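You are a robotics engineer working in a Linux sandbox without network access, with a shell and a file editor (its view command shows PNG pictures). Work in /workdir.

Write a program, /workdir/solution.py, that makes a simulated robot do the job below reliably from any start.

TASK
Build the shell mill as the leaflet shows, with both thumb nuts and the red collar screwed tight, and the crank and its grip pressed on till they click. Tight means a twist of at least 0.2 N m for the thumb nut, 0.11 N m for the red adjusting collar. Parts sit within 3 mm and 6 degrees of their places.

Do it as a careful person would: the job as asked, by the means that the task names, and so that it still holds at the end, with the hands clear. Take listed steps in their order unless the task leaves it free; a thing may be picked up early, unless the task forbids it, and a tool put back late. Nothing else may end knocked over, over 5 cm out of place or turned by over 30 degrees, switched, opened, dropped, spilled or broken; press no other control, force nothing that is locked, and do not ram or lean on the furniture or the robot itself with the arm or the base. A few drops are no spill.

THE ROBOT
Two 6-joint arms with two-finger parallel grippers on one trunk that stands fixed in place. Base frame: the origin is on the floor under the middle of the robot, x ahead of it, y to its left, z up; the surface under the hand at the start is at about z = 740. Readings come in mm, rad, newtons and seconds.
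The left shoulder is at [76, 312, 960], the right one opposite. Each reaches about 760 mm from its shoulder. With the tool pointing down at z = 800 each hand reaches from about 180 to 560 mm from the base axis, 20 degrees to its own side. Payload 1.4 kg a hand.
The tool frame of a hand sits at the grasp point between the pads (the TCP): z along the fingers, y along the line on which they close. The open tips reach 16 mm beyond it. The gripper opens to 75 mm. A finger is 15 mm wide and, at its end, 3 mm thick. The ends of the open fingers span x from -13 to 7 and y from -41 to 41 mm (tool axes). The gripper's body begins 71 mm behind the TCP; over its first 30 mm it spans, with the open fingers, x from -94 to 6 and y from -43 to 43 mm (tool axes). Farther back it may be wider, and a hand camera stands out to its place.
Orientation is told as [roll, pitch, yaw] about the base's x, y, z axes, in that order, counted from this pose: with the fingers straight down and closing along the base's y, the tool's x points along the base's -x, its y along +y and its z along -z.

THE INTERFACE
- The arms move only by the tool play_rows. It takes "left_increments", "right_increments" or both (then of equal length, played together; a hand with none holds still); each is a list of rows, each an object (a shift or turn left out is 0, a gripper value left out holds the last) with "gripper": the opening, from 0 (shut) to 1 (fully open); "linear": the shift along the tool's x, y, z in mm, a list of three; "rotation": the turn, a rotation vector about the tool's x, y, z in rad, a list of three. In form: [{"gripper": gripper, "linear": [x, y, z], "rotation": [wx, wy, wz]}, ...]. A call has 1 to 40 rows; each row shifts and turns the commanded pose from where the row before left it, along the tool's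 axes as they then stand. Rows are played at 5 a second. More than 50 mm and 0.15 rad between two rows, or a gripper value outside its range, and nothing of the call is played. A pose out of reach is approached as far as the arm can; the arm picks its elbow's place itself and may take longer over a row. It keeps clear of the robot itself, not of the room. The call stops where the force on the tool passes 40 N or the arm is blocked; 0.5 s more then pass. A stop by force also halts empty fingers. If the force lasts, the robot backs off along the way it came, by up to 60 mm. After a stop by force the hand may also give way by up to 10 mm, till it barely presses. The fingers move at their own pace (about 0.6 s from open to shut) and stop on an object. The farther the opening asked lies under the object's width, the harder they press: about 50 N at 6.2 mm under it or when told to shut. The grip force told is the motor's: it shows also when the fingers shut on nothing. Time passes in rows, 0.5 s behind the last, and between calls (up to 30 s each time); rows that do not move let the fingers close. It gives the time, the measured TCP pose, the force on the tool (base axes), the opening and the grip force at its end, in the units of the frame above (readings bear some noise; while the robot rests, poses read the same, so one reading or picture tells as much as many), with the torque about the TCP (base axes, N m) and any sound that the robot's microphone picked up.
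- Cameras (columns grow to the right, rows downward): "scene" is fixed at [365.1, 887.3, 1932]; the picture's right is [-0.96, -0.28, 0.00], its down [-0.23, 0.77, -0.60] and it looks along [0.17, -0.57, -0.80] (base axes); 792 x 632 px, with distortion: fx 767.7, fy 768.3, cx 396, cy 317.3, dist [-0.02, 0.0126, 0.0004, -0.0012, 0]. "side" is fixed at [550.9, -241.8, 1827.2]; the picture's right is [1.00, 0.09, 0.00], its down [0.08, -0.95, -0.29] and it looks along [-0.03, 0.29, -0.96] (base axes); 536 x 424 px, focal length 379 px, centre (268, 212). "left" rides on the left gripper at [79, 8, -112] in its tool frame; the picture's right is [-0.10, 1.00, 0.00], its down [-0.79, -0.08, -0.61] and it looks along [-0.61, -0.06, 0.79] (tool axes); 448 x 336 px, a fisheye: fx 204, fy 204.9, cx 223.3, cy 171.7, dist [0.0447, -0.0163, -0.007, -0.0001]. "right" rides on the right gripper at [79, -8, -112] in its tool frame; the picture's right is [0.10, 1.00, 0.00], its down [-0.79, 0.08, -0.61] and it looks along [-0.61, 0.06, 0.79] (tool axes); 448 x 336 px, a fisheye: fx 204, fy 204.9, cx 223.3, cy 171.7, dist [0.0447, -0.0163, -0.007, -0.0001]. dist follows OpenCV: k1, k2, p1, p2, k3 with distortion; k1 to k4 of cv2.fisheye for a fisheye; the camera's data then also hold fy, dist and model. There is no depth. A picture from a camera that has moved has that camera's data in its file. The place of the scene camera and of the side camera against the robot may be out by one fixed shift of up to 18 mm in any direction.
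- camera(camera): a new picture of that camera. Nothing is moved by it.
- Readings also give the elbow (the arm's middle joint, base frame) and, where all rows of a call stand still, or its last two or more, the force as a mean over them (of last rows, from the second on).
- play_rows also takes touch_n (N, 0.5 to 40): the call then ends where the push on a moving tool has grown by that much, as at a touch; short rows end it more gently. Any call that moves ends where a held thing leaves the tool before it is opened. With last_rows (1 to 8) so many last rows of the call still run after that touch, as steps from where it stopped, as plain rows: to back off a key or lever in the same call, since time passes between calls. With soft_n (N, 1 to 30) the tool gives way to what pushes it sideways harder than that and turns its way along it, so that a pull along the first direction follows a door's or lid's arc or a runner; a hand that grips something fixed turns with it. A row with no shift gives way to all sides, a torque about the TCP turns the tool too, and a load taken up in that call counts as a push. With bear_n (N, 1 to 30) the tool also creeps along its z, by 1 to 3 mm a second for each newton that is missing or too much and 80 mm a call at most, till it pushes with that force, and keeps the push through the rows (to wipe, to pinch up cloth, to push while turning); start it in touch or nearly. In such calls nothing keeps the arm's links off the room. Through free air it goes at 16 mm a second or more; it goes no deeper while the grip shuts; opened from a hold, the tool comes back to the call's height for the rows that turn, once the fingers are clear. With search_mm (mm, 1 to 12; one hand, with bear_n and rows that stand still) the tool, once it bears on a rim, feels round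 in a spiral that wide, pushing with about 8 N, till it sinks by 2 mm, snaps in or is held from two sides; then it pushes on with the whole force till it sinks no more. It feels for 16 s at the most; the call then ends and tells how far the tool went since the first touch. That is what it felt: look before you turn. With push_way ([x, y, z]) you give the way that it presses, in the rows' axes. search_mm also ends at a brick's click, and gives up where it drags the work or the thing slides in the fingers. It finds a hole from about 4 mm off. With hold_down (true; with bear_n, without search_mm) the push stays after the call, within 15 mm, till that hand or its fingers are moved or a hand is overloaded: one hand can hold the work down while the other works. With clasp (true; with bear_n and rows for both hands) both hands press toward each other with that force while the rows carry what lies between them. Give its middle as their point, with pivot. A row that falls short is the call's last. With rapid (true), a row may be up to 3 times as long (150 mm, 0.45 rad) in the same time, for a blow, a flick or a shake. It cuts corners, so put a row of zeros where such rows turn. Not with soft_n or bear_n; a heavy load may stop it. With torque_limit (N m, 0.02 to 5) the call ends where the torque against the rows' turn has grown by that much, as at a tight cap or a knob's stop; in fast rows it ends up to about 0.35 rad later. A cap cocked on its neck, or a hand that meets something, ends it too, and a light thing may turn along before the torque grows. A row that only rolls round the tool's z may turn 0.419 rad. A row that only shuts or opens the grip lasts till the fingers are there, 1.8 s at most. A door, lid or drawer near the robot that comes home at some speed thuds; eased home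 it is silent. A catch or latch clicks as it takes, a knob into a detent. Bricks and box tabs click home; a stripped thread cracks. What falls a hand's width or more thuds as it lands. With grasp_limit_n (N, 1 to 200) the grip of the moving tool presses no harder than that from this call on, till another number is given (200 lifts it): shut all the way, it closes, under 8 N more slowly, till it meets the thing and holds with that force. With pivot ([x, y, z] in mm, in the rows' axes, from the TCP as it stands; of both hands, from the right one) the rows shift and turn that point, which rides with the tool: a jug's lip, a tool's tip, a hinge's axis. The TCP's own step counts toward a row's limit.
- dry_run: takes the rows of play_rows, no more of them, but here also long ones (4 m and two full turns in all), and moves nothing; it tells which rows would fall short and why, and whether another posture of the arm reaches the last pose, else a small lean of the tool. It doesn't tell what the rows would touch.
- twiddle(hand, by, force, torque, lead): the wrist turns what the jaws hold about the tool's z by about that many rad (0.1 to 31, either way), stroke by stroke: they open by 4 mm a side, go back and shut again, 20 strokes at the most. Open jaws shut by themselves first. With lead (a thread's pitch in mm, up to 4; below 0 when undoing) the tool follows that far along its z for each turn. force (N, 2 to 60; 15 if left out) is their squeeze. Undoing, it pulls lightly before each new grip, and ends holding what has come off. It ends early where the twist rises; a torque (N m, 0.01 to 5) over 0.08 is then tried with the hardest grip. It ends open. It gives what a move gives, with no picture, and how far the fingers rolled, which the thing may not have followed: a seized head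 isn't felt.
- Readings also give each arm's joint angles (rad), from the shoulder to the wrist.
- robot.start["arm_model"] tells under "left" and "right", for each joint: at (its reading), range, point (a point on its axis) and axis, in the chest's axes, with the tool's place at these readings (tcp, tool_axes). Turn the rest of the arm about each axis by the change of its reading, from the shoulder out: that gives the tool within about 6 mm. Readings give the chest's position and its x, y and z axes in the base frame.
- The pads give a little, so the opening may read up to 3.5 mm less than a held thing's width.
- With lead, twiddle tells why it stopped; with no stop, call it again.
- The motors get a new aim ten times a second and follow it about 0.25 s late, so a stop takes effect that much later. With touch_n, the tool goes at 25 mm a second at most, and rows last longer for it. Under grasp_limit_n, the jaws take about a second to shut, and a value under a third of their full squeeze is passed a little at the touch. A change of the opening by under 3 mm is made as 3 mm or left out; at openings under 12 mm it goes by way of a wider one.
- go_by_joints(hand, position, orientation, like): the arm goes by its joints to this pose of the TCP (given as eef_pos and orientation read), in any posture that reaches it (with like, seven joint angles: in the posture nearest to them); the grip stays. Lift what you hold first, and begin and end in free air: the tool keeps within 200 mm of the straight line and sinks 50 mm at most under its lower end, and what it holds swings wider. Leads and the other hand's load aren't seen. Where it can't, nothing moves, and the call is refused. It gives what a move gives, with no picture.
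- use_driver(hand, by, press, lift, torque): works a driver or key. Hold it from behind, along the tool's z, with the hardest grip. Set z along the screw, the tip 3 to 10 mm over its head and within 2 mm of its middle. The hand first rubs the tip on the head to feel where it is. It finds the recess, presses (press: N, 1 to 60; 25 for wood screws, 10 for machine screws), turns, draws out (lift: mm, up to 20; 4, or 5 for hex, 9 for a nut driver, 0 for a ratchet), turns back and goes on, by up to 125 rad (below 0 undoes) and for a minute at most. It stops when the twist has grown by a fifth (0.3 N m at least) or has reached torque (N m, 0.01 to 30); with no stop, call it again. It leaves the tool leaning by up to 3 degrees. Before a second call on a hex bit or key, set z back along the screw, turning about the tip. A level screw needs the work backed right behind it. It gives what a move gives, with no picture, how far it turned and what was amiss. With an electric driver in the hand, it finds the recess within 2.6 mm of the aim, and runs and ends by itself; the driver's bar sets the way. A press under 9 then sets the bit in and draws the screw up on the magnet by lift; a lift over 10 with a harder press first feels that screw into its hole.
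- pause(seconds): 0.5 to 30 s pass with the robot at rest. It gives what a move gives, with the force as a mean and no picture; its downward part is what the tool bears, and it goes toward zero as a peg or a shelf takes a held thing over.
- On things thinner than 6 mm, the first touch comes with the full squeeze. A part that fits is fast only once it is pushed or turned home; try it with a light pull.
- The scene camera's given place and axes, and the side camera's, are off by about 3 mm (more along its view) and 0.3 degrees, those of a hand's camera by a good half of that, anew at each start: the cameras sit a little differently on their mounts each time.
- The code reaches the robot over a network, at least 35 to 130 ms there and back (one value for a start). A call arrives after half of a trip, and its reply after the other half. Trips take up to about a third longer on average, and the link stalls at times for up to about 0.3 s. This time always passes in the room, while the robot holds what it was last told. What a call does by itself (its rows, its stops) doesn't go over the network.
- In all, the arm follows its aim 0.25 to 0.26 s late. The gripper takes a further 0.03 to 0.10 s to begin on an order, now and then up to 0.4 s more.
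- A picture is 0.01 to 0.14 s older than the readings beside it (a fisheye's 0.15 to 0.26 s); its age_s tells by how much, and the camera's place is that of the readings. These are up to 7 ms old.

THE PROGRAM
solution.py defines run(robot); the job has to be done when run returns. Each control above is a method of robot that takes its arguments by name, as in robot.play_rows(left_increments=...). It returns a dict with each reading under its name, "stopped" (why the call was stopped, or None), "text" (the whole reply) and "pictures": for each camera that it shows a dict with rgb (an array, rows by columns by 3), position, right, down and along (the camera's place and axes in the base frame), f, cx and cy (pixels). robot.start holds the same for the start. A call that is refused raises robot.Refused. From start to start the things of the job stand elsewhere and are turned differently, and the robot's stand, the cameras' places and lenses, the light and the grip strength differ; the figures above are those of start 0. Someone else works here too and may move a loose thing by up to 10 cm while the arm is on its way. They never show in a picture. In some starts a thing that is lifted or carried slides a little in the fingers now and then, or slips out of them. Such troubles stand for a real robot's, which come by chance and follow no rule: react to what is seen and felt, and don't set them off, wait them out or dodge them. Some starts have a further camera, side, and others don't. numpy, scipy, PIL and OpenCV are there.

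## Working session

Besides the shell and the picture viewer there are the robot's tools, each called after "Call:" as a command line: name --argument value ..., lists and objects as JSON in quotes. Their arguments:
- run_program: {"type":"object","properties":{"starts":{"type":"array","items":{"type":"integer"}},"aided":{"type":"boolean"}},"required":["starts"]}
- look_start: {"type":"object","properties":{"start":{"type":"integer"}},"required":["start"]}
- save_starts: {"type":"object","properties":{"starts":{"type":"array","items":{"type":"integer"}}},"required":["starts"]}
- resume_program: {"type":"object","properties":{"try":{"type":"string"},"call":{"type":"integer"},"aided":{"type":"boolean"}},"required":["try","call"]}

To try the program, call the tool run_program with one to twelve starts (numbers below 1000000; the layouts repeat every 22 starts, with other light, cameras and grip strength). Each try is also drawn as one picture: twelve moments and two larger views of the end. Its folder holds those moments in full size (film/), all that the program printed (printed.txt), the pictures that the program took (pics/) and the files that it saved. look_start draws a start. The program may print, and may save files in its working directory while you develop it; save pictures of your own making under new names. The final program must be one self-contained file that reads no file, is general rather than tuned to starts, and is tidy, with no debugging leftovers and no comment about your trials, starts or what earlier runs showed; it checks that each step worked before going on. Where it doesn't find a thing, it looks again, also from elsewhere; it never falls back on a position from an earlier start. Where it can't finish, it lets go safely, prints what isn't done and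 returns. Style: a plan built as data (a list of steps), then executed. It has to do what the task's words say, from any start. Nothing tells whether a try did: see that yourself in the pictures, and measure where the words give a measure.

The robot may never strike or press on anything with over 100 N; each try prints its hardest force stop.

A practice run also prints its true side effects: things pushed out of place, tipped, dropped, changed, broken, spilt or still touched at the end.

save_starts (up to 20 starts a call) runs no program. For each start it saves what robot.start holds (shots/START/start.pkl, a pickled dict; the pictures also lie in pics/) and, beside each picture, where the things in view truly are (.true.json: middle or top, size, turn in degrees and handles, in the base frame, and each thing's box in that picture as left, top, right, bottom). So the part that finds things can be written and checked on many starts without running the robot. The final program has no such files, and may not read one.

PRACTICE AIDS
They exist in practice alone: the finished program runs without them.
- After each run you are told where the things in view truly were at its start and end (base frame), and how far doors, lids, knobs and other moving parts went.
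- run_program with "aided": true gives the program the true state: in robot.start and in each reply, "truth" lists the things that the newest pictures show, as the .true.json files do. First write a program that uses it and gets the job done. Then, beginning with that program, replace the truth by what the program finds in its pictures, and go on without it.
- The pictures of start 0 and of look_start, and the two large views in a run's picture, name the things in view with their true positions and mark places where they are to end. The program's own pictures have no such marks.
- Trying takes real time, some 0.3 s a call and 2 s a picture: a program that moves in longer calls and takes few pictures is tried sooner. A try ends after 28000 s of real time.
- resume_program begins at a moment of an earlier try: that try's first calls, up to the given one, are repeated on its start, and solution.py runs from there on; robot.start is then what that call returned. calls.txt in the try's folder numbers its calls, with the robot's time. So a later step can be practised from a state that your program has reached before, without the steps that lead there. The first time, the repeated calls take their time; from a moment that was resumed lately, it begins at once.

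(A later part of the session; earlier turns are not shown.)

```bash
cd /workdir && cat src/head.py src/kin.py src/geo.py src/parts.py
```

```text
"""Builds the shell mill of the leaflet with two soft arms and their hand cameras."""
import itertools
import math
import time
from dataclasses import dataclass, field
from functools import cached_property

import cv2
import numpy as np
from scipy.linalg import block_diag
from scipy.spatial import ConvexHull, KDTree
from scipy.spatial.distance import cdist
from scipy.spatial.transform import Rotation


# ---------------------------------------------------------------- poses and arm kinematics

UP = np.array([0.0, 0.0, 1.0])
DEGREE = math.pi / 180
DOWN_POSE = np.diag([-1.0, 1.0, -1.0])
SIDE = {"left": 1.0, "right": -1.0}
SHOULDER = {hand: np.array([60.0, 300.0 * side, 960.0]) for hand, side in SIDE.items()}
UPPER, FORE, FORE_ANGLE = 264.0, math.hypot(245.0, 60.0), math.atan2(60.0, 245.0)
WRIST, HAND, CRANKED = 74.0, 166.3, 44.0
JOINT_LOW = np.array([-2.583, -1.536, 0.035, -1.536, 0.035, -2.059])
JOINT_HIGH = np.array([3.019, 2.059, 3.054, 1.536, 3.107, 2.059])


def norm(v):
    return np.linalg.norm(v, axis=-1)


def dot(a, b):
    return (a * b).sum(-1)


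def unit(v):
    return np.asarray(v, float) / np.maximum(norm(v), 1e-12)[..., None]


def turn(vector):
    return Rotation.from_rotvec(np.array(vector, float)).as_matrix()


def turn_vector(matrix):
    return Rotation.from_matrix(matrix[..., :3, :3]).as_rotvec()


def yawed(angle):
    return turn(np.multiply.outer(angle, UP))


def pose(rotation=np.eye(3), position=(0.0, 0.0, 0.0)):
    out = np.zeros(np.broadcast_shapes(np.shape(rotation)[:-2], np.shape(position)[:-1]) + (4, 4))
    out[..., :3, :3], out[..., :3, 3], out[..., 3, 3] = rotation, position, 1.0
    return out


def shifted(place, shift):
    return pose(place[..., :3, :3], place[..., :3, 3] + shift)


def turned(place, vector, about):
    """The pose turned by a rotation vector round a point."""
    rotation = turn(vector)
    return pose(rotation, about - rotation @ about) @ place


def inverse(place):
    back = np.swapaxes(place[..., :3, :3], -1, -2)
    return pose(back, -(back @ place[..., :3, 3:])[..., 0])


def apply(place, points):
    """Points carried by a pose; with several poses, one set of points for each."""
    origin = place[:3, 3] if place.ndim == 2 else place[..., None, :3, 3]
    return np.asarray(points, float) @ np.swapaxes(place[..., :3, :3], -1, -2) + origin


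def between(start, end, count):
    """Evenly spaced poses after start, up to and with end."""
    share = np.arange(1, count + 1)[:, None] / count
    rotations = start[:3, :3] @ turn(share * turn_vector(inverse(start) @ end))
    return pose(rotations, start[:3, 3] + share * (end[:3, 3] - start[:3, 3]))


def attitude(heading, pitch):
    """Tool axes with level jaws, the fingers leaning by pitch from straight down toward heading."""
    return yawed(heading) @ turn(np.multiply.outer(pitch, [0.0, -1.0, 0.0])) @ DOWN_POSE


def swung(first, second, angle):
    """Two square axes turned in their own plane."""
    c, s = np.cos(angle)[..., None], np.sin(angle)[..., None]
    return c * first + s * second, c * second - s * first


def joints_for(hand, tool):
    """The six joint angles for tool poses; NaN where a pose lies beyond the arm's length."""
    side, x, z = SIDE[hand], tool[..., :3, 0], tool[..., :3, 2]
    wrist = tool[..., :3, 3] - CRANKED * x - HAND * z - SHOULDER[hand]
    azimuth = np.arctan2(wrist[..., 1], wrist[..., 0])
    out, across = swung(*np.eye(3)[:2], azimuth)
    dip = np.arctan2(-z[..., 2], dot(z, out))
    r, h = dot(wrist, out) - 20.0 - WRIST * np.cos(dip), wrist[..., 2] + WRIST * np.sin(dip)
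    c = (r * r + h * h - UPPER ** 2 - FORE ** 2) / (2 * UPPER * FORE)
    bend = np.arccos(np.where(abs(c) < 1, c, np.nan))
    shoulder = np.arctan2(r, h) - np.arctan2(FORE * np.sin(bend), UPPER + FORE * c)
    swing = np.arcsin(np.clip(dot(z, across), -1, 1))
    normal = swung(out, -UP, dip)[1]
    roll = np.arctan2(dot(np.cross(normal, x), z), dot(normal, x))
    return np.stack([-side * azimuth, shoulder, bend + FORE_ANGLE, dip - shoulder - bend - FORE_ANGLE + math.pi / 2,
                     math.pi / 2 + side * swing, -side * roll], -1)


def frames_for(hand, joints):
    """A point on each joint's axis, the axes, and the tool's pose."""
    side, q = SIDE[hand], np.moveaxis(joints, -1, 0)
    out, across = swung(*np.eye(3)[:2], -side * q[0])
    points = [SHOULDER[hand] + 0.0 * out, SHOULDER[hand] + 20.0 * out]
    over, ahead = UP, out
    for angle, length, rise in ((q[1], 0.0, UPPER), (q[2] - math.pi / 2, 245.0, 60.0), (q[3], WRIST, 0.0)):
        over, ahead = swung(over, ahead, angle)
        points.append(points[-1] + length * ahead + rise * over)
    ahead, sideways = swung(ahead, across, side * (q[4] - math.pi / 2))
    sideways, back = swung(sideways, over, -side * q[5])
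    axes = [0.0 * out - side * UP, across, across, across, side * over, -side * ahead]
    tool = pose(np.stack([-back, sideways, ahead], -1), points[-1] + HAND * ahead - CRANKED * back)
    return np.stack(points + points[-1:], -2), np.stack(axes, -2), tool


def tool_for(hand, joints):
    return frames_for(hand, joints)[2]


# ---------------------------------------------------------------- solids


def spaced(start, end, step):
    """Points evenly spread along a line, half a step in from its ends."""
    start, end = np.asarray(start, float), np.asarray(end, float)
    count = max(1, int(norm(end - start) / step + 0.513))
    return start + (end - start) * ((np.arange(count) + 0.5) / count)[:, None]


def circle(radius, step):
    """Unit spokes of a circle in the plane z = 0, about a step apart at this radius."""
    count = max(8, int(2 * math.pi * radius / step))
    angle = 2 * math.pi * np.arange(count) / count
    return np.column_stack([np.cos(angle), np.sin(angle), np.zeros(count)])


class Lathe:
    """A solid of revolution; its outline of (radius, height) runs counter-clockwise."""

    def __init__(self, paint, outline, at=(0.0, 0.0, 0.0), rotation=np.eye(3)):
        self.paint, self.frame = paint, pose(rotation, at)
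        self.start = np.array(outline, float)
        self.run = np.roll(self.start, -1, 0) - self.start

    def distance(self, points):
        local = apply(inverse(self.frame), points)
        gap = np.stack([np.hypot(local[:, 0], local[:, 1]), local[:, 2]], -1)[:, None] - self.start
        along = np.clip((gap * self.run).sum(-1) / (self.run ** 2).sum(-1), 0, 1)
        nearest = norm(gap - along[..., None] * self.run).min(1)
        rise = np.where(self.run[:, 1] == 0, 1e-9, self.run[:, 1])
        crossed = ((gap[..., 1] < 0) != (gap[..., 1] < rise)) & (gap[..., 0] < gap[..., 1] / rise * self.run[:, 0])
        return np.where(crossed.sum(1) % 2 == 1, -nearest, nearest)

    def creases(self, step):
        for (r, z), before, after in zip(self.start, np.roll(self.run, 1, 0), self.run):
            if r > 0:
                spokes = circle(r, step)
                faces = [(spokes * unit(run)[1] - UP * unit(run)[0]) @ self.frame[:3, :3].T for run in (before, after)]
                yield apply(self.frame, spokes * r + UP * z), np.cross(UP, spokes) @ self.frame[:3, :3].T, *faces

    def skin(self, step):
        rings = np.vstack([np.linspace(a, a + run, math.ceil(norm(run) / step), endpoint=False)
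                           for a, run in zip(self.start, self.run)])
        return np.vstack([apply(self.frame, circle(r, step) * r + UP * z) for r, z in rings if r > 0])


class Hull:
    """A convex solid given by its corners."""

    def __init__(self, paint, corners):
        self.paint, self.corners = paint, np.array(corners, float)
        planes = ConvexHull(self.corners).equations
        self.planes = planes[np.unique(planes.round(5), axis=0, return_index=True)[1]]

    def distance(self, points):
        return (points @ self.planes[:, :3].T + self.planes[:, 3]).max(-1)

    def creases(self, step):
        touch = abs(self.corners @ self.planes[:, :3].T + self.planes[:, 3]) < 1e-5
        for i, j in zip(*np.triu_indices(len(self.corners), 1)):
            faces = self.planes[touch[i] & touch[j], :3]
            if len(faces) == 2:
                points = spaced(self.corners[i], self.corners[j], step)
                yield points, *(np.tile(v, (len(points), 1)) for v in (unit(self.corners[j] - self.corners[i]), *faces))

    def skin(self, step):
        points = [self.corners] + [crease[0] for crease in self.creases(step)]
        for plane in self.planes:
            basis = np.linalg.svd(plane[None, :3])[2][1:]
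            flat = self.corners @ basis.T
            lines = [np.arange(low + step, high, 1.6 * step) for low, high in zip(flat.min(0), flat.max(0))]
            grid = np.array(list(itertools.product(*lines))).reshape(-1, 2) @ basis - plane[:3] * plane[3]
            points.append(grid[self.distance(grid) < 1e-6])
        return np.vstack(points)


def block(paint, xs, ys, zs, yaw=0.0):
    return Hull(paint, np.array([(x, y, z) for x in xs for y in ys for z in zs], float) @ yawed(yaw).T)


class Shape:
    """A rigid thing made of lathes and hulls."""

    def __init__(self, solids, step=1.5):
        self.solids, self.step = solids, step
        self.skin = np.vstack([solid.skin(3.4 * step) for solid in solids])
        self.middle = (self.skin.min(0) + self.skin.max(0)) / 2
        self.radius = norm(self.skin - self.middle).max()
        self.hulls = [(i, s) for i, s in enumerate(solids) if isinstance(s, Hull)]
        self.bands = np.array([[*s.frame[:3, 3], *s.frame[:3, 2], *a, *run, i] for i, s in enumerate(solids)
                               if isinstance(s, Lathe) for a, run in zip(s.start, s.run)
                               if a[0] > 0 or run[0] > 0]).reshape(-1, 11)
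        points, ways, first, second = (np.vstack(c) for c in zip(*(c for s in solids for c in s.creases(step))))
        aside = unit(np.cross(ways, first + second))
        out = np.cross(aside, ways)
        bare = np.min([self.distance(points + 0.1 * out + sign * 0.3 * aside) for sign in (-1, 1)], 0) > 0
        self.creases = points[bare], ways[bare], first[bare], second[bare]

    def distance(self, points):
        return np.min([solid.distance(points) for solid in self.solids], 0)

    def cast(self, eye, rays):
        """How far unit rays from the eye go till they meet the shape, and which solid they meet."""
        depth, solid = np.full(len(rays), np.inf), np.zeros(len(rays), int)
        to_middle = self.middle - eye
        near = np.flatnonzero(to_middle @ to_middle - np.maximum(rays @ to_middle, 0) ** 2 < self.radius ** 2)
        if not len(near):
            return depth, solid
        rays, hits, owners = rays[near], [], []
        with np.errstate(all="ignore"):
            if len(self.bands):
                gap, axis = eye - self.bands[:, :3], self.bands[:, 3:6]
                r0, z0, dr, dz, owner = self.bands[:, 6:].T
                height, climb = (gap * axis).sum(1), rays @ axis.T
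                qa, qb, qc = 1 - climb ** 2, rays @ gap.T - height * climb, (gap ** 2).sum(1) - height ** 2
                u, v = r0 * dz + dr * (height - z0), dr * climb
                a, b, c = dz * dz * qa - v * v, dz * dz * qb - u * v, dz * dz * qc - u * u
                root = np.where(dz == 0, 0.0, np.sqrt(b * b - a * c))
                t = (-b - np.sign(dz) * root) / a
                r, z = np.sqrt((qa * t + 2 * qb) * t + qc) - r0, height + t * climb - z0
                along = (r * dr + z * dz) / (dr * dr + dz * dz)
                hits.append(np.where((t > 0) & (along >= 0) & (along <= 1) & (abs(r * dz - z * dr) < 0.05), t, np.inf))
                owners += list(owner)
            for index, hull in self.hulls:
                slope = hull.planes[:, :3] @ rays.T
                t = -(hull.planes[:, :3] @ eye + hull.planes[:, 3])[:, None] / slope
                enter, leave = np.where(slope < 0, t, 0.0).max(0), np.where(slope >= 0, t, np.inf).min(0)
                hits.append(np.where((enter < leave) & (enter > 0), enter, np.inf)[:, None])
                owners.append(index)
        hits = np.hstack(hits)
        depth[near], solid[near] = hits.min(1), np.array(owners, int)[hits.argmin(1)]
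        return depth, solid

    def edges(self, eye, spacing):
        """Points and directions of the creases and outlines that the eye sees."""
        points, ways, first, second = self.creases
        front = [((eye - points) * face).sum(1) > 0 for face in (first, second)]
        shown = (front[0] != front[1]) | (front[0] & ((first * second).sum(1) < 0.6))
        points, ways = [points[shown]], [ways[shown]]
        origin, axis, (r0, z0, dr, dz) = self.bands[:, :3], self.bands[:, 3:6], self.bands[:, 6:10].T
        height = ((eye - origin) * axis).sum(1)
        toward = eye - origin - height[:, None] * axis
        away = norm(toward) + 1e-9
        cosine = (r0 * dz + dr * (height - z0)) / (dz * away + 1e-12)
        counts = np.where(abs(cosine) < 1, np.hypot(dr, dz) / self.step + 0.513, 0).astype(int)
        band = np.repeat(np.arange(len(counts)), counts)
        along = ((np.arange(len(band)) - (np.cumsum(counts) - counts)[band] + 0.5) / counts[band])[:, None]
        toward, axis, cosine = (toward / away[:, None])[band], axis[band], cosine[band, None]
        for sign in (-1, 1):
            spoke = toward * cosine + sign * np.cross(axis, toward) * np.sqrt(1 - cosine ** 2)
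            run = spoke * dr[band, None] + axis * dz[band, None]
            points.append(origin[band] + spoke * r0[band, None] + axis * z0[band, None] + along * run)
            ways.append(unit(run))
        points, ways = np.vstack(points), np.vstack(ways)
        pick = np.arange(0, len(points) - 0.5, max(1.0, spacing / self.step)).astype(int)
        points, ways = points[pick], ways[pick]
        reach = norm(points - eye)
        seen = self.cast(eye, (points - eye) / reach[:, None])[0] > reach - 0.4
        return points[seen], ways[seen]


# ---------------------------------------------------------------- the kit
# A part's frame has its origin in the middle of its underside and its long axis along y.
# The mill's frame lies on the board's top, under the spindle's socket.

BOARD = np.array([[-235.0, -441.0], [85.0, 441.0]])
PLATE = np.array([[-89.0, -90.0], [65.0, 90.0]])
BOARD_THICKNESS, PLATE_THICKNESS = 9.0, 7.0
STUD_Y, STUD_TOP = 58.0, 188.0
CUP = (-73.0, -74.0)
HOLDERS = {"spindle": (25.0, 145.0, 0.0), "brush": (-15.0, 370.0, 0.0)}


def tube(paint, inner, outer, bottom, top, at=(0.0, 0.0, 0.0)):
    return Lathe(paint, [(inner, bottom), (outer, bottom), (outer, top), (inner, top)], at)


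def ears(paint, root, bottom, top):
    """Two arms with the lugs that go over the studs."""
    return [solid for s in (-1, 1) for solid in (block(paint, (-8, 8), (s * root, s * 52), (bottom, top)),
                                                 tube(paint, 4.5, 10.5, bottom, top, (0, s * STUD_Y, 0)))]


@dataclass
class Bite:
    """Where the jaws may take a part: the finger tips' place, the width, and the headings that fit (any, if round)."""
    tip: tuple
    width: float
    headings: tuple = tuple(range(0, 360, 10))
    cost: float = 0.0


@dataclass(eq=False)
class Kind:
    """A kind of part: its solids, how often it repeats in a turn (0 if round), its mass in kg and its bites."""
    solids: list
    repeats: int
    mass: float = 0.0
    bites: list = field(default_factory=list)
    step: float = 1.5

    @cached_property
    def shape(self):
        return Shape(self.solids, self.step)


MILL = Kind([
    block("grey", *PLATE.T, (0, PLATE_THICKNESS)), block("brown", (-54, 54), (-74, 74), (56, 68)),
    *[block("brown", (-49.5, 50), (s * 44, s * 62), (7, 56)) for s in (-1, 1)],
    *[Lathe("steel", [(0, 68), (4, 68), (4, STUD_TOP - 4), (2, STUD_TOP), (0, STUD_TOP)], (0, s * STUD_Y, 0))
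      for s in (-1, 1)],
    tube("grey", 6.5, 11, 7, 29, (*CUP, 0)), tube("dark", 0, 24, 68, 68.2), tube("grey", 8, 12, 68, 68.4),
    tube("brown", 4.5, 12, 0, 16, HOLDERS["spindle"]), tube("brown", 6.5, 14.5, 0, 20, HOLDERS["brush"])], 1)
PLANK = Kind([block("board", *BOARD.T, (-BOARD_THICKNESS, 0))], 1, step=12.0)

KINDS = {
    "drawer": Kind([
        block("wood", (-39, -31), (-50, 50), (0, 45)), block("wood", (-31, 59), (-42, 42), (0, 4)),
        *[block("wood", (-31, 59), (s * 37, s * 42), (0, 38)) for s in (-1, 1)],
        block("wood", (54, 59), (-42, 42), (0, 38)),
        Lathe("brass", [(0, 0), (4, 0), (4, 12), (11, 12), (11, 18), (8, 20), (0, 20)], (-39, 0, 24),
              turn([0, -math.pi / 2, 0]))], 1, 0.09,
        [Bite((-54, 0, 15), 22, (0,)), *[Bite((10, s * 39.5, 22), 5, (0, 180), 1.0) for s in (-1, 1)],
         Bite((-35, 26, 29), 8, (270,), 2.0), Bite((-35, -26, 29), 8, (90,), 2.0),
         Bite((56.5, 0, 20), 5, (90, 270), 2.0)]),
    "foot": Kind([Lathe("brass", [(0, 0), (6.3, 0), (7.5, 1.5), (7.5, 10), (11, 10), (11, 20), (6, 20), (4.3, 18),
                                  (4.3, 3), (0, 3)])], 0, 0.04, [Bite((0, 0, 10), 22)]),
    "spindle": Kind([Lathe("steel", [(0, 0), (2.5, 0), (4, 2), (4, 17), (8, 17), (8, 20), (4, 20), (4, 143), (2, 146),
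                                     (0, 146)])], 0, 0.06, [Bite((0, 0, 68), 8)]),
    "sweeper": Kind([tube("orange", 4.3, 9, 0, 12),
                     *[block("orange", (-1.4, 1.4), (s * 8, s * 22), (0, 8)) for s in (-1, 1)]], 2, 0.005,
                    [Bite((0, 0, 2.2), 18), Bite((1, 0, 2.2), 44, (0, 180), 1.0)]),
    "cone": Kind([Lathe("steel", [(4.3, 0), (18, 0), (18, 7), (11, 24), (4.3, 24)])], 0, 0.12,
                 [Bite((0, 0, 2.2), 36)]),
    "worm": Kind([Lathe("grey", [(4.3, 0), (9.3, 0), (11.4, 3), (11.4, 21), (9.3, 22), (9.3, 25), (4.3, 25)])],
                 0, 0.03, [Bite((0, 0, 5), 23)]),
    "housing": Kind([tube("green", 25, 30, 0, 32), *ears("green", 27, 0, 12)], 2, 0.15, [Bite((0, 0, 15), 60)]),
    "ring": Kind([Lathe("steel", [(20, 0), (24.5, 0), (24.5, 8), (29, 8), (29, 26), (20, 26), (16, 22)])], 0, 0.2,
                 [Bite((0, 0, 10), 58)]),
    "hopper": Kind([Lathe("green", [(18, 0), (24, 0), (24.2, 3), (41, 31), (41, 40), (38, 40), (38, 32), (18, 3)]),
                    *ears("green", 39, 29, 40)], 2, 0.12,
                   [*[Bite((0, s * STUD_Y, 25), 21) for s in (-1, 1)],
                    *[Bite((0, s * 53.2, 33), 30.5, (0, 180), 1.5) for s in (-1, 1)]]),
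    "guard": Kind([tube("yellow", 4.4, 8, 0, 14), tube("yellow", 25, 28, 0, 3),
                   *[block("yellow", (-1.2, 1.2), (7, 26), (0, 3), k * math.pi / 3) for k in range(6)]], 6, 0.01,
                  [Bite((0, 0, 5), 16)]),
    "bridge": Kind([Lathe("grey", [(8, 0), (12.5, 0), (12.5, 10), (12, 10), (12, 20), (8, 20)]),
                    *ears("grey", 9, 0, 10)], 2, 0.1, [Bite((0, 0, 12), 24)]),
    "top": Kind([Lathe("white", [(4.3, 0), (7.5, 0), (7.5, 14), (12, 14), (12, 23), (4.3, 23)])], 0, 0.01,
                [Bite((0, 0, 13), 24)]),
    "nut": Kind([Lathe("brass", [(4.3, 0), (8.5, 0), (8.5, 4), (13.8, 4), (13.8, 14), (4.3, 14)])], 0, 0.04,
                [Bite((0, 0, 3), 27.6)]),
    "collar": Kind([Lathe("red", [(12.5, 0), (19, 0), (19, 22), (4.7, 22), (4.7, 19), (12.5, 19)])], 0, 0.02,
                   [Bite((0, 0, 5), 38)]),
    "crank": Kind([Lathe("grey", [(4.2, 0), (11, 0), (11, 16), (9.5, 18), (0, 18), (0, 12), (4.2, 12)]),
                   block("grey", (-7, 7), (-82, -9), (0.4, 5.5)),
                   Lathe("steel", [(0, 5.5), (4, 5.5), (4, 20), (2.5, 22), (0, 22)], (0, -73.5, 0))], 1, 0.07,
                  [Bite((0, 0, 7.5), 22)]),
    "grip": Kind([Lathe("wood", [(4.2, 0), (10, 0), (10.5, 15), (13.7, 22), (13.7, 28), (8, 34), (0, 34), (0, 17),
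                                 (4.2, 17)])], 0, 0.01, [Bite((0, 0, 17), 27.4)]),
    "brush": Kind([tube("blue", 0, 6, 0, 58), Lathe("steel", [(0, 58), (6.4, 58), (6.4, 70), (9, 90), (0, 90)])],
                  0, 0.02, [Bite((0, 0, 27), 12)]),
}

# The hand, in the tool's frame; a finger's inner face lies in y = 0.
FINGER_SECTIONS = [[(x, y, z) for x in (back, 7) for y in (inner, outer)] for z, back, inner, outer in (
    (16, -7, 0, 1.2), (-12, -26, 0.3, 6), (-42, -55, 2, 18.5), (-58, -94, 0, 24), (-71, -94, 0, 24))]
FINGER = Kind([Hull("dark", a + b) for a, b in zip(FINGER_SECTIONS, FINGER_SECTIONS[1:])], 1)
FINGER_RIM = np.vstack([*np.linspace(FINGER_SECTIONS[0], FINGER_SECTIONS[1], 5), *FINGER_SECTIONS[2:]])
PALM = Kind([block("dark", (-94, 7), (-50, 50), (-100, -55)), tube("dark", 0, 32, -200, -100, (-CRANKED, 0, 0))],
            1, step=8.0)
```

```bash
cd /workdir && cat src/cam.py src/belief.py src/arm.py
```

```text
# ---------------------------------------------------------------- pictures

BLURS = (5.0, 2.5, 1.2)


class View:
    """A picture with its lens and the pose of its camera (x right, y down, z along)."""

    def __init__(self, name, picture):
        self.name = name
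        self.rgb = np.ascontiguousarray(picture["rgb"])
        axes = np.column_stack([picture["right"], picture["down"], picture["along"]])
        self.told = pose(Rotation.from_matrix(axes).as_matrix(), picture["position"])
        self.pose = self.told.copy()
        self.focal = np.array([picture["f"], picture.get("fy", picture["f"])], float)
        self.centre = np.array([picture["cx"], picture["cy"]], float)
        self.fisheye = picture.get("model") == "fisheye"
        self.dist = np.array(picture.get("dist", np.zeros(5)), float)

    def pixels(self, points):
        """Where points given in the camera's axes fall in the picture."""
        k, xy, z = self.dist, points[..., :2], points[..., 2]
        if self.fisheye:
            r = np.maximum(np.hypot(xy[..., 0], xy[..., 1]), 1e-9)
            t = np.arctan2(r, z)
            s = np.minimum(t * t, 1.9)
            flat = xy * (t * (1 + s * (k[0] + s * (k[1] + s * (k[2] + s * k[3])))) / r)[..., None]
        else:
            x, y = xy[..., 0] / np.maximum(z, 1.0), xy[..., 1] / np.maximum(z, 1.0)
            s = np.minimum(x * x + y * y, 1.5)
            gain = 1 + s * (k[0] + s * (k[1] + s * k[4]))
            flat = np.stack([x * gain + 2 * k[2] * x * y + k[3] * (s + 2 * x * x),
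                             y * gain + 2 * k[3] * x * y + k[2] * (s + 2 * y * y)], -1)
        return flat * self.focal + self.centre

    def rays(self, pixels):
        """Unit directions, in the camera's axes, of the rays through pixels."""
        k, flat = self.dist, (np.asarray(pixels, float) - self.centre) / self.focal
        if self.fisheye:
            bent = np.maximum(np.hypot(flat[..., 0], flat[..., 1]), 1e-9)
            t = bent
            for _ in range(5):
                s = np.minimum(t * t, 1.9)
                t = bent / (1 + s * (k[0] + s * (k[1] + s * (k[2] + s * k[3]))))
            return np.concatenate([flat * (np.sin(t) / bent)[..., None], np.cos(t)[..., None]], -1)
        ray = np.concatenate([flat, np.ones_like(flat[..., :1])], -1)
        for _ in range(4):
            ray[..., :2] += flat - (self.pixels(ray) - self.centre) / self.focal
        return unit(ray)

    def project(self, points):
        return self.pixels(apply(inverse(self.pose), points))

    def slopes(self, points):
        """The pixels of base-frame points and their change with each coordinate (n x 2 x 3)."""
        uv = self.project(points[:, None] + np.vstack([np.zeros(3), 0.01 * np.eye(3)]))
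        return uv[:, 0], (uv[:, 1:] - uv[:, :1]).transpose(0, 2, 1) / 0.01

    def shows(self, uv, margin=3.0):
        inside = np.all((uv > margin) & (uv < np.array(self.rgb.shape[1::-1]) - 1 - margin), -1)
        return inside & (norm(uv - self.centre) < 221 - margin) if self.fisheye else inside

    @cached_property
    def gradient(self):
        smooth = cv2.GaussianBlur(self.rgb.astype(np.float32), (0, 0), 0.6)
        smooth *= 150.0 / np.percentile(smooth[::4, ::4].mean(-1), 80)
        return [cv2.Scharr(smooth, cv2.CV_32F, 1 - k, k, scale=1 / 32) for k in (0, 1)]

    @cached_property
    def edge_maps(self):
        """For each blur and each of eight directions: how near a matching edge is, less the local clutter."""
        gx, gy = self.gradient
        xx, yy, xy = (gx * gx).sum(-1), (gy * gy).sum(-1), (gx * gy).sum(-1)
        angle, strength = 0.5 * np.arctan2(2 * xy, xx - yy), np.sqrt(xx + yy)
        thin = cv2.Canny((10 * strength * np.cos(angle)).astype(np.int16),
                         (10 * strength * np.sin(angle)).astype(np.int16), 60, 110, L2gradient=True) > 0
        weight = thin * np.minimum(strength / 22.0, 1.0)
        maps = {blur: [] for blur in BLURS}
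        for k in range(8):
            layer = (weight * np.clip(3.2 * np.cos(2 * angle - k * math.pi / 4) - 1.7, 0, 1)).astype(np.float32)
            for blur in BLURS:
                near = np.minimum(cv2.GaussianBlur(layer, (0, 0), blur) * (2.5 * blur), 1.0)
                maps[blur].append(near - 0.7 * cv2.blur(near, (int(4 * blur) * 2 + 9,) * 2))
        return {blur: (np.array(layers) * 125).astype(np.int8) for blur, layers in maps.items()}

    def edge_score(self, uv, normals, blur):
        """How well picture edges back each of these edge points, for any number of placings."""
        maps = self.edge_maps[blur]
        _, rows, columns = maps.shape
        layer = np.rint(np.arctan2(normals[..., 1], normals[..., 0]) * 8 / math.pi).astype(np.int32) % 8
        u = np.clip(uv[..., 0] + 0.5, 0, columns - 1).astype(np.int32)
        v = np.clip(uv[..., 1] + 0.5, 0, rows - 1).astype(np.int32)
        return maps.ravel()[(layer * rows + v) * columns + u] / np.float32(125)

    def edge_marks(self, uv, normals, reach):
        """Offsets and weights of the picture's edges that cross each point's normal."""
        steps = np.arange(-reach, reach + 0.1, 0.5)
        line = (uv[:, None] + steps[:, None] * normals[:, None]).astype(np.float32)
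        gx, gy = (cv2.remap(g, line[..., 0], line[..., 1], cv2.INTER_CUBIC) for g in self.gradient)
        nx, ny = normals[:, 0, None, None], normals[:, 1, None, None]
        across, along = np.linalg.norm(gx * nx + gy * ny, axis=-1), np.linalg.norm(gy * nx - gx * ny, axis=-1)
        before, here, after = across[:, :-2], across[:, 1:-1], across[:, 2:]
        peak = (here > before) & (here >= after) & (here > 1.8 * along[:, 1:-1])
        offsets = steps[1:-1] + 0.25 * (after - before) / np.maximum(2 * here - before - after, 1e-6)
        order = np.argsort(-here * peak, axis=1)[:, :4]
        weights = peak * np.clip((here - 5.0) / 15.0, 0, 1)
        return np.take_along_axis(offsets * peak, order, 1), np.take_along_axis(weights, order, 1)


# ---------------------------------------------------------------- what is believed, and how surely

class Belief:
    """One Kalman filter over the errors of the arms, the cameras and the parts."""

    def __init__(self):
        self.cov, self.members = np.zeros((0, 0)), []

    def enrol(self, member, spreads):
        self.members.append(member)
        self.cov = block_diag(self.cov, np.diag(np.square(spreads)))
        return slice(len(self.cov) - len(spreads), len(self.cov))

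    def widen(self, slot, columns):
        """Columns over one member's errors, as columns over all errors."""
        out = np.zeros((len(columns), len(self.cov)))
        out[:, slot] = columns
        return out

    def nudge(self, change):
        for member in self.members:
            if change[member.slot].any():
                member.nudge(change[member.slot])

    def loosen(self, slot, doubt, keep=1.0):
        """Keeps a share of some errors and adds new ones: spreads, or a matrix with one column for each cause."""
        doubt = np.diag(doubt) if np.ndim(doubt) == 1 else doubt
        self.cov[slot] *= keep
        self.cov[:, slot] *= keep
        self.cov[slot, slot] += doubt @ doubt.T

    def recast(self, slot, link):
        """Replaces some errors by a linear mix of all errors."""
        self.cov[slot] = link @ self.cov
        self.cov[:, slot] = self.cov @ link.T

    def fuse(self, link, weight, pull):
        """Takes in a measurement of link @ errors, given in information form."""
        shared = self.cov @ link.T
        gain = shared @ np.linalg.inv(np.eye(len(link)) + weight @ link @ shared)
        self.cov -= gain @ weight @ shared.T
        self.cov = (self.cov + self.cov.T) / 2
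        self.nudge(gain @ pull)

    def measure(self, link, misses, spreads):
        weight = np.diag(1 / np.square(spreads))
        self.fuse(link, weight, weight @ misses)


def spin(axes, origin, point):
    """Columns of (turn, shift of the point) for turns round axes through an origin."""
    return np.hstack([axes, np.cross(axes, point - origin)]).T


def slide(axes):
    return np.hstack([np.zeros_like(axes), axes]).T


class Body:
    """A rigid thing; its pose is kept in the frame of the hand that holds it, or else in the base frame."""

    def __init__(self, belief, name, kind, place=None):
        self.belief, self.name, self.kind = belief, name, kind
        self.shape = kind.shape if kind else None
        self.pivot = self.shape.middle if kind else np.zeros(3)
        self.local, self.holder, self.fitted = place, None, False
        self.slot = belief.enrol(self, np.zeros(6))

    @property
    def known(self):
        return self.local is not None

    @property
    def pose(self):
        return self.holder.tool @ self.local if self.holder else self.local

    @property
    def middle(self):
        return apply(self.pose, self.pivot)

    def nudge(self, change):
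        if self.known:
            self.local = shifted(turned(self.local, change[:3], apply(self.local, self.pivot)), change[3:])

    def motion(self, point):
        """How the body's turn and the place of a point on it follow from the errors."""
        axes = self.holder.tool[:3, :3].T if self.holder else np.eye(3)
        own = self.belief.widen(self.slot, np.hstack([spin(axes, self.middle, point), slide(axes)]))
        return own + self.holder.motion(point) if self.holder else own

    def doubt(self, tilt=0.0, yaw=0.0, level=0.0, height=0.0, keep=1.0):
        """Adds doubt about the pose: degrees and millimetres along the base's axes."""
        back = self.holder.tool[:3, :3].T if self.holder else np.eye(3)
        spreads = [tilt * DEGREE, tilt * DEGREE, yaw * DEGREE, level, level, height]
        self.belief.loosen(self.slot, block_diag(back, back) * spreads, keep)

    def put(self, place, **doubts):
        """Forgets what was believed and starts from this pose in the base frame (None: not known)."""
        self.local, self.holder = place, None
        self.doubt(keep=0.0, **doubts)

    def hand_to(self, holder):
        """From now on the body rides with this arm, or with None stays where it is."""
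        place, link = self.pose, self.motion(self.middle)
        if holder:
            back = holder.tool[:3, :3].T
            place, link = inverse(holder.tool) @ place, block_diag(back, back) @ (link - holder.motion(self.middle))
        self.belief.recast(self.slot, link)
        self.local, self.holder = place, holder


# How an arm differs from its readings: each error's expected values and spreads (rad, mm, rad per N m).
ARM_ERRORS = {
    "offset": ([0] * 6, [0.015, 0.012, 0.008, 0.065, 0.02, 0.025]),
    "gain": ([0] * 6, [0.004] * 6),
    "sag": ([0, 6e-4, 3e-4, 6e-3, 7e-3, 0], [0, 6e-4, 6e-4, 6e-3, 6e-3, 6e-3]),
    "lash": ([0.0027, 0, 0, 0, 0, 0], [0.001, 0, 0, 5e-4, 0.001, 0.001]),
    "play": ([0] * 6, [0.0012, 0.001, 0.001, 0.002, 0.002, 0.002]),
    "stand": ([0, 0, 0], [22.0, 16.0, 8.0]),
    "lean": ([0, -0.013], [0.005, 0.006]),
    "tip": ([1.8, 0, -1.8], [1.5] * 3),
    "lens turn": ([0] * 3, [0.004] * 3),
    "lens shift": ([0] * 3, [1.8] * 3),
}
MID_JOINTS = np.array([0.4, 0.5, 1.7, 0.4, 1.57, 0.0])
LINK_MASSES = np.array([0.0, 1.3, 1.0, 0.45, 0.4, 0.7])


def gravity_torques(hand, joints, load):
    """What the links' weight and a load (kg) at the TCP put on each joint, in N m."""
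    points, axes, tool = frames_for(hand, joints)
    hand_points = apply(tool, [[-CRANKED, 0, -150], [-CRANKED, 0, -80], [0, 0, 5]])
    centres = np.concatenate([(points[..., :4, :] + points[..., 1:5, :]) / 2, hand_points], -2)
    borne = np.triu(np.tile(np.append(LINK_MASSES, load), (6, 1)))
    moments = borne @ centres - borne.sum(1)[:, None] * points
    return dot(np.cross(moments, -9.81e-3 * UP), axes)


class ArmModel:
    """Turns an arm's readings into the true pose of its hand and camera."""

    def __init__(self, belief, name, reading, mount):
        self.belief, self.name, self.mount = belief, name, mount
        self.values, spreads = (np.concatenate(column).astype(float) for column in zip(*ARM_ERRORS.values()))
        ends = np.cumsum([len(values) for values, _ in ARM_ERRORS.values()])
        self.error = dict(zip(ARM_ERRORS, np.split(self.values, ends)))
        self.slot = belief.enrol(self, spreads)
        play_end = self.slot.start + ends[list(ARM_ERRORS).index("play")]
        self.play_slot = slice(play_end - 6, play_end)
        self.motors, self.slack, self.held = joints_for(name, reading), np.zeros(6), None
        self.refresh()

    @property
    def load(self):
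        return self.held.kind.mass if self.held else 0.0

    def factors(self, motors, slack):
        """What the first five errors are multiplied by, joint by joint."""
        return np.broadcast_arrays(1.0, motors - MID_JOINTS, gravity_torques(self.name, motors, self.load), slack, 1.0)

    def bend(self, motors, slack):
        """How far the links stand from where the motors are read."""
        return sum(factor * values for factor, values in zip(self.factors(motors, slack), self.error.values()))

    def refresh(self):
        self.base = shifted(turned(pose(), [*self.error["lean"], 0], SHOULDER[self.name]), self.error["stand"])
        self.joints = self.motors + self.bend(self.motors, self.slack)
        self.points, self.axes, self.tool = self.frames(self.joints)
        self.camera = self.tool @ self.mount @ pose(turn(self.error["lens turn"]), self.error["lens shift"])

    def frames(self, joints):
        points, axes, tool = frames_for(self.name, joints)
        return apply(self.base, points), axes @ self.base[:3, :3].T, self.base @ tool @ pose(position=self.error["tip"])

    def joints_at(self, tool):
        return joints_for(self.name, inverse(self.base) @ tool @ pose(position=-self.error["tip"]))

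    def nudge(self, change):
        self.values += change
        self.refresh()

    def motion(self, point, lens=False):
        """How the hand's turn and the place of a point on it (or on its camera) follow from the errors."""
        joints, eye = spin(self.axes, self.points, point), self.camera[:3, :3].T * lens
        columns = [joints * factor for factor in self.factors(self.motors, self.slack)]
        columns += [slide(np.eye(3)), spin(np.eye(3)[:2], SHOULDER[self.name], point), slide(self.tool[:3, :3].T),
                    spin(eye, self.camera[:3, 3], point), slide(eye)]
        return self.belief.widen(self.slot, np.hstack(columns))

    def slack_along(self, path):
        """Which side of its backlash each link lies on, as the motors go through these angles."""
        slack = [self.slack]
        for step in np.diff(np.vstack([self.motors, path]), axis=0):
            slack.append(np.clip(slack[-1] - step / 0.003, -1, 1))
        return np.array(slack[1:])

    def moved(self, path):
        """Takes note that the motors went through these angles."""
        keep = math.exp(-norm(np.diff(np.vstack([self.motors, path]), axis=0)).sum() / 0.6)
        self.motors, self.slack = path[-1], self.slack_along(path)[-1]
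        self.error["play"] *= keep
        self.belief.loosen(self.play_slot, np.array(ARM_ERRORS["play"][1]) * math.sqrt(1 - keep ** 2), keep)
        self.refresh()


# ---------------------------------------------------------------- driving an arm

FULL_GAP = 75.0
STIFFNESS = np.array([80.0, 80.0, 80.0, 10.0, 10.0, 10.0])
FRICTION = np.array([0.003, 0.004, 0.004, 0.007, 0.007, 0.006])
FRICTION_PER_LOAD = np.array([0.0, 0.0012, 0.0012, 0.004, 0.004, 0.0])


class Setback(Exception):
    """A step went otherwise than planned."""


def read_pose(reply, hand):
    return pose(Rotation.from_euler("xyz", reply[hand + "_orientation"]).as_matrix() @ DOWN_POSE,
                reply[hand + "_eef_pos"])


class Arm(ArmModel):
    """Moves the true hand by aiming each soft joint past its friction and its load."""

    def __init__(self, robot, belief, name):
        self.robot, self.reply, self.aim = robot, robot.start, read_pose(robot.start, name)
        super().__init__(belief, name, self.aim, inverse(self.aim) @ View(name, robot.start["pictures"][name]).told)
        self.fingers = [Body(belief, "finger", FINGER) for _ in range(2)]
        self.drag, self.bias = np.ones(6), np.zeros(6)
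        self.note_gap()

    def note_gap(self):
        self.gap = self.reply[self.name + "_finger_gap"]
        for finger, side in zip(self.fingers, (-1, 1)):
            finger.holder, finger.local = self, pose(np.diag([1, side, 1]), [0, side * self.gap / 2, 0])

    def rows_through(self, aims):
        rows = []
        for aim in aims:
            step = inverse(self.aim) @ aim
            for goal in between(self.aim, aim, 1 + int(max(norm(step[:3, 3]) / 49, norm(turn_vector(step)) / 0.148))):
                step = inverse(self.aim) @ goal
                linear, rotation = step[:3, 3].round(1), turn_vector(step).round(4)
                self.aim = self.aim @ pose(turn(rotation), linear)
                rows.append({"linear": linear.tolist(), "rotation": rotation.tolist()})
        return rows

    def play(self, rows, path=(), **options):
        """Plays rows and takes in the readings; tells whether they all ran."""
        for first in range(0, len(rows), 40):
            self.reply = self.robot.play_rows(**{self.name + "_increments": rows[first:first + 40]}, **options)
            if self.reply["stopped"]:
                self.aim, path = read_pose(self.reply, self.name), ()
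                break
        self.note_gap()
        self.moved(np.vstack([*path, self.motors_at(read_pose(self.reply, self.name))]))
        return not self.reply["stopped"]

    def motors_at(self, reading):
        coarse = np.delete(self.reply[self.name + "_joint angles"], 2)
        fine = joints_for(self.name, reading)
        return fine if np.all(abs(fine - coarse) < 0.2) else coarse

    def follow(self, joints, push=(0.0, 0.0, 0.0), free=True, relax=False, **options):
        """Goes through joint angles, one a row; free tells that nothing touches, push is a force to end with (N)."""
        slack = self.slack_along(joints - self.joints + self.motors)
        motors = joints - self.bend(joints - self.error["offset"], slack)
        ways = [np.zeros(6)]
        for step in np.diff(np.vstack([self.motors, motors]), axis=0):
            ways.append(np.clip(ways[-1] + step / 0.002, -1, 1))
        torques = gravity_torques(self.name, joints, self.load)
        friction = np.array(ways[1:]) * (FRICTION + FRICTION_PER_LOAD * abs(torques))
        points, axes, tool = self.frames(joints[-1])
        pushing = np.outer(np.arange(1, len(joints) + 1) / len(joints), push @ spin(axes, points, tool[:3, 3])[3:])
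        rest = motors + self.bias + (pushing / 1000 + gravity_torques(self.name, joints, 0.0) - torques) / STIFFNESS
        aims = list(rest + self.drag * friction)
        aims += [aims[-1], rest[-1]] if relax else []
        ran = self.play(self.rows_through(tool_for(self.name, np.array(aims))), motors[:-1], **options)
        self.trace = (motors[-1] - self.motors, ways[-1], torques[-1], self.bias + self.drag * friction[-1], len(joints), relax, self.joints)  #DEV
        if ran and free:
            short = np.clip(motors[-1] - self.motors, -0.012, 0.012) * (abs(ways[-1]) == 1)
            self.drag = np.clip(self.drag + 0.2 * short / (friction[-1] + 1e-9), 0.4, 1.8)
            self.bias = np.clip(self.bias + 0.2 * short, -0.03, 0.03)
        return ran

    def glide(self, goal, pace=8.0, **options):
        """Moves the hand along a straight line, pace millimetres a row."""
        step = inverse(self.tool) @ goal
        count = 1 + int(max(norm(step[:3, 3]), 150 * norm(turn_vector(step))) / pace)
        joints = self.joints_at(between(self.tool, goal, count))
        if np.isnan(joints).any():
            raise Setback(f"the {self.name} hand can't reach that far")
        return self.follow(joints, **options)

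    def set_gap(self, gap, **options):
        return self.play([{"gripper": float(np.clip(gap / FULL_GAP, 0, 1))}], **options)
```

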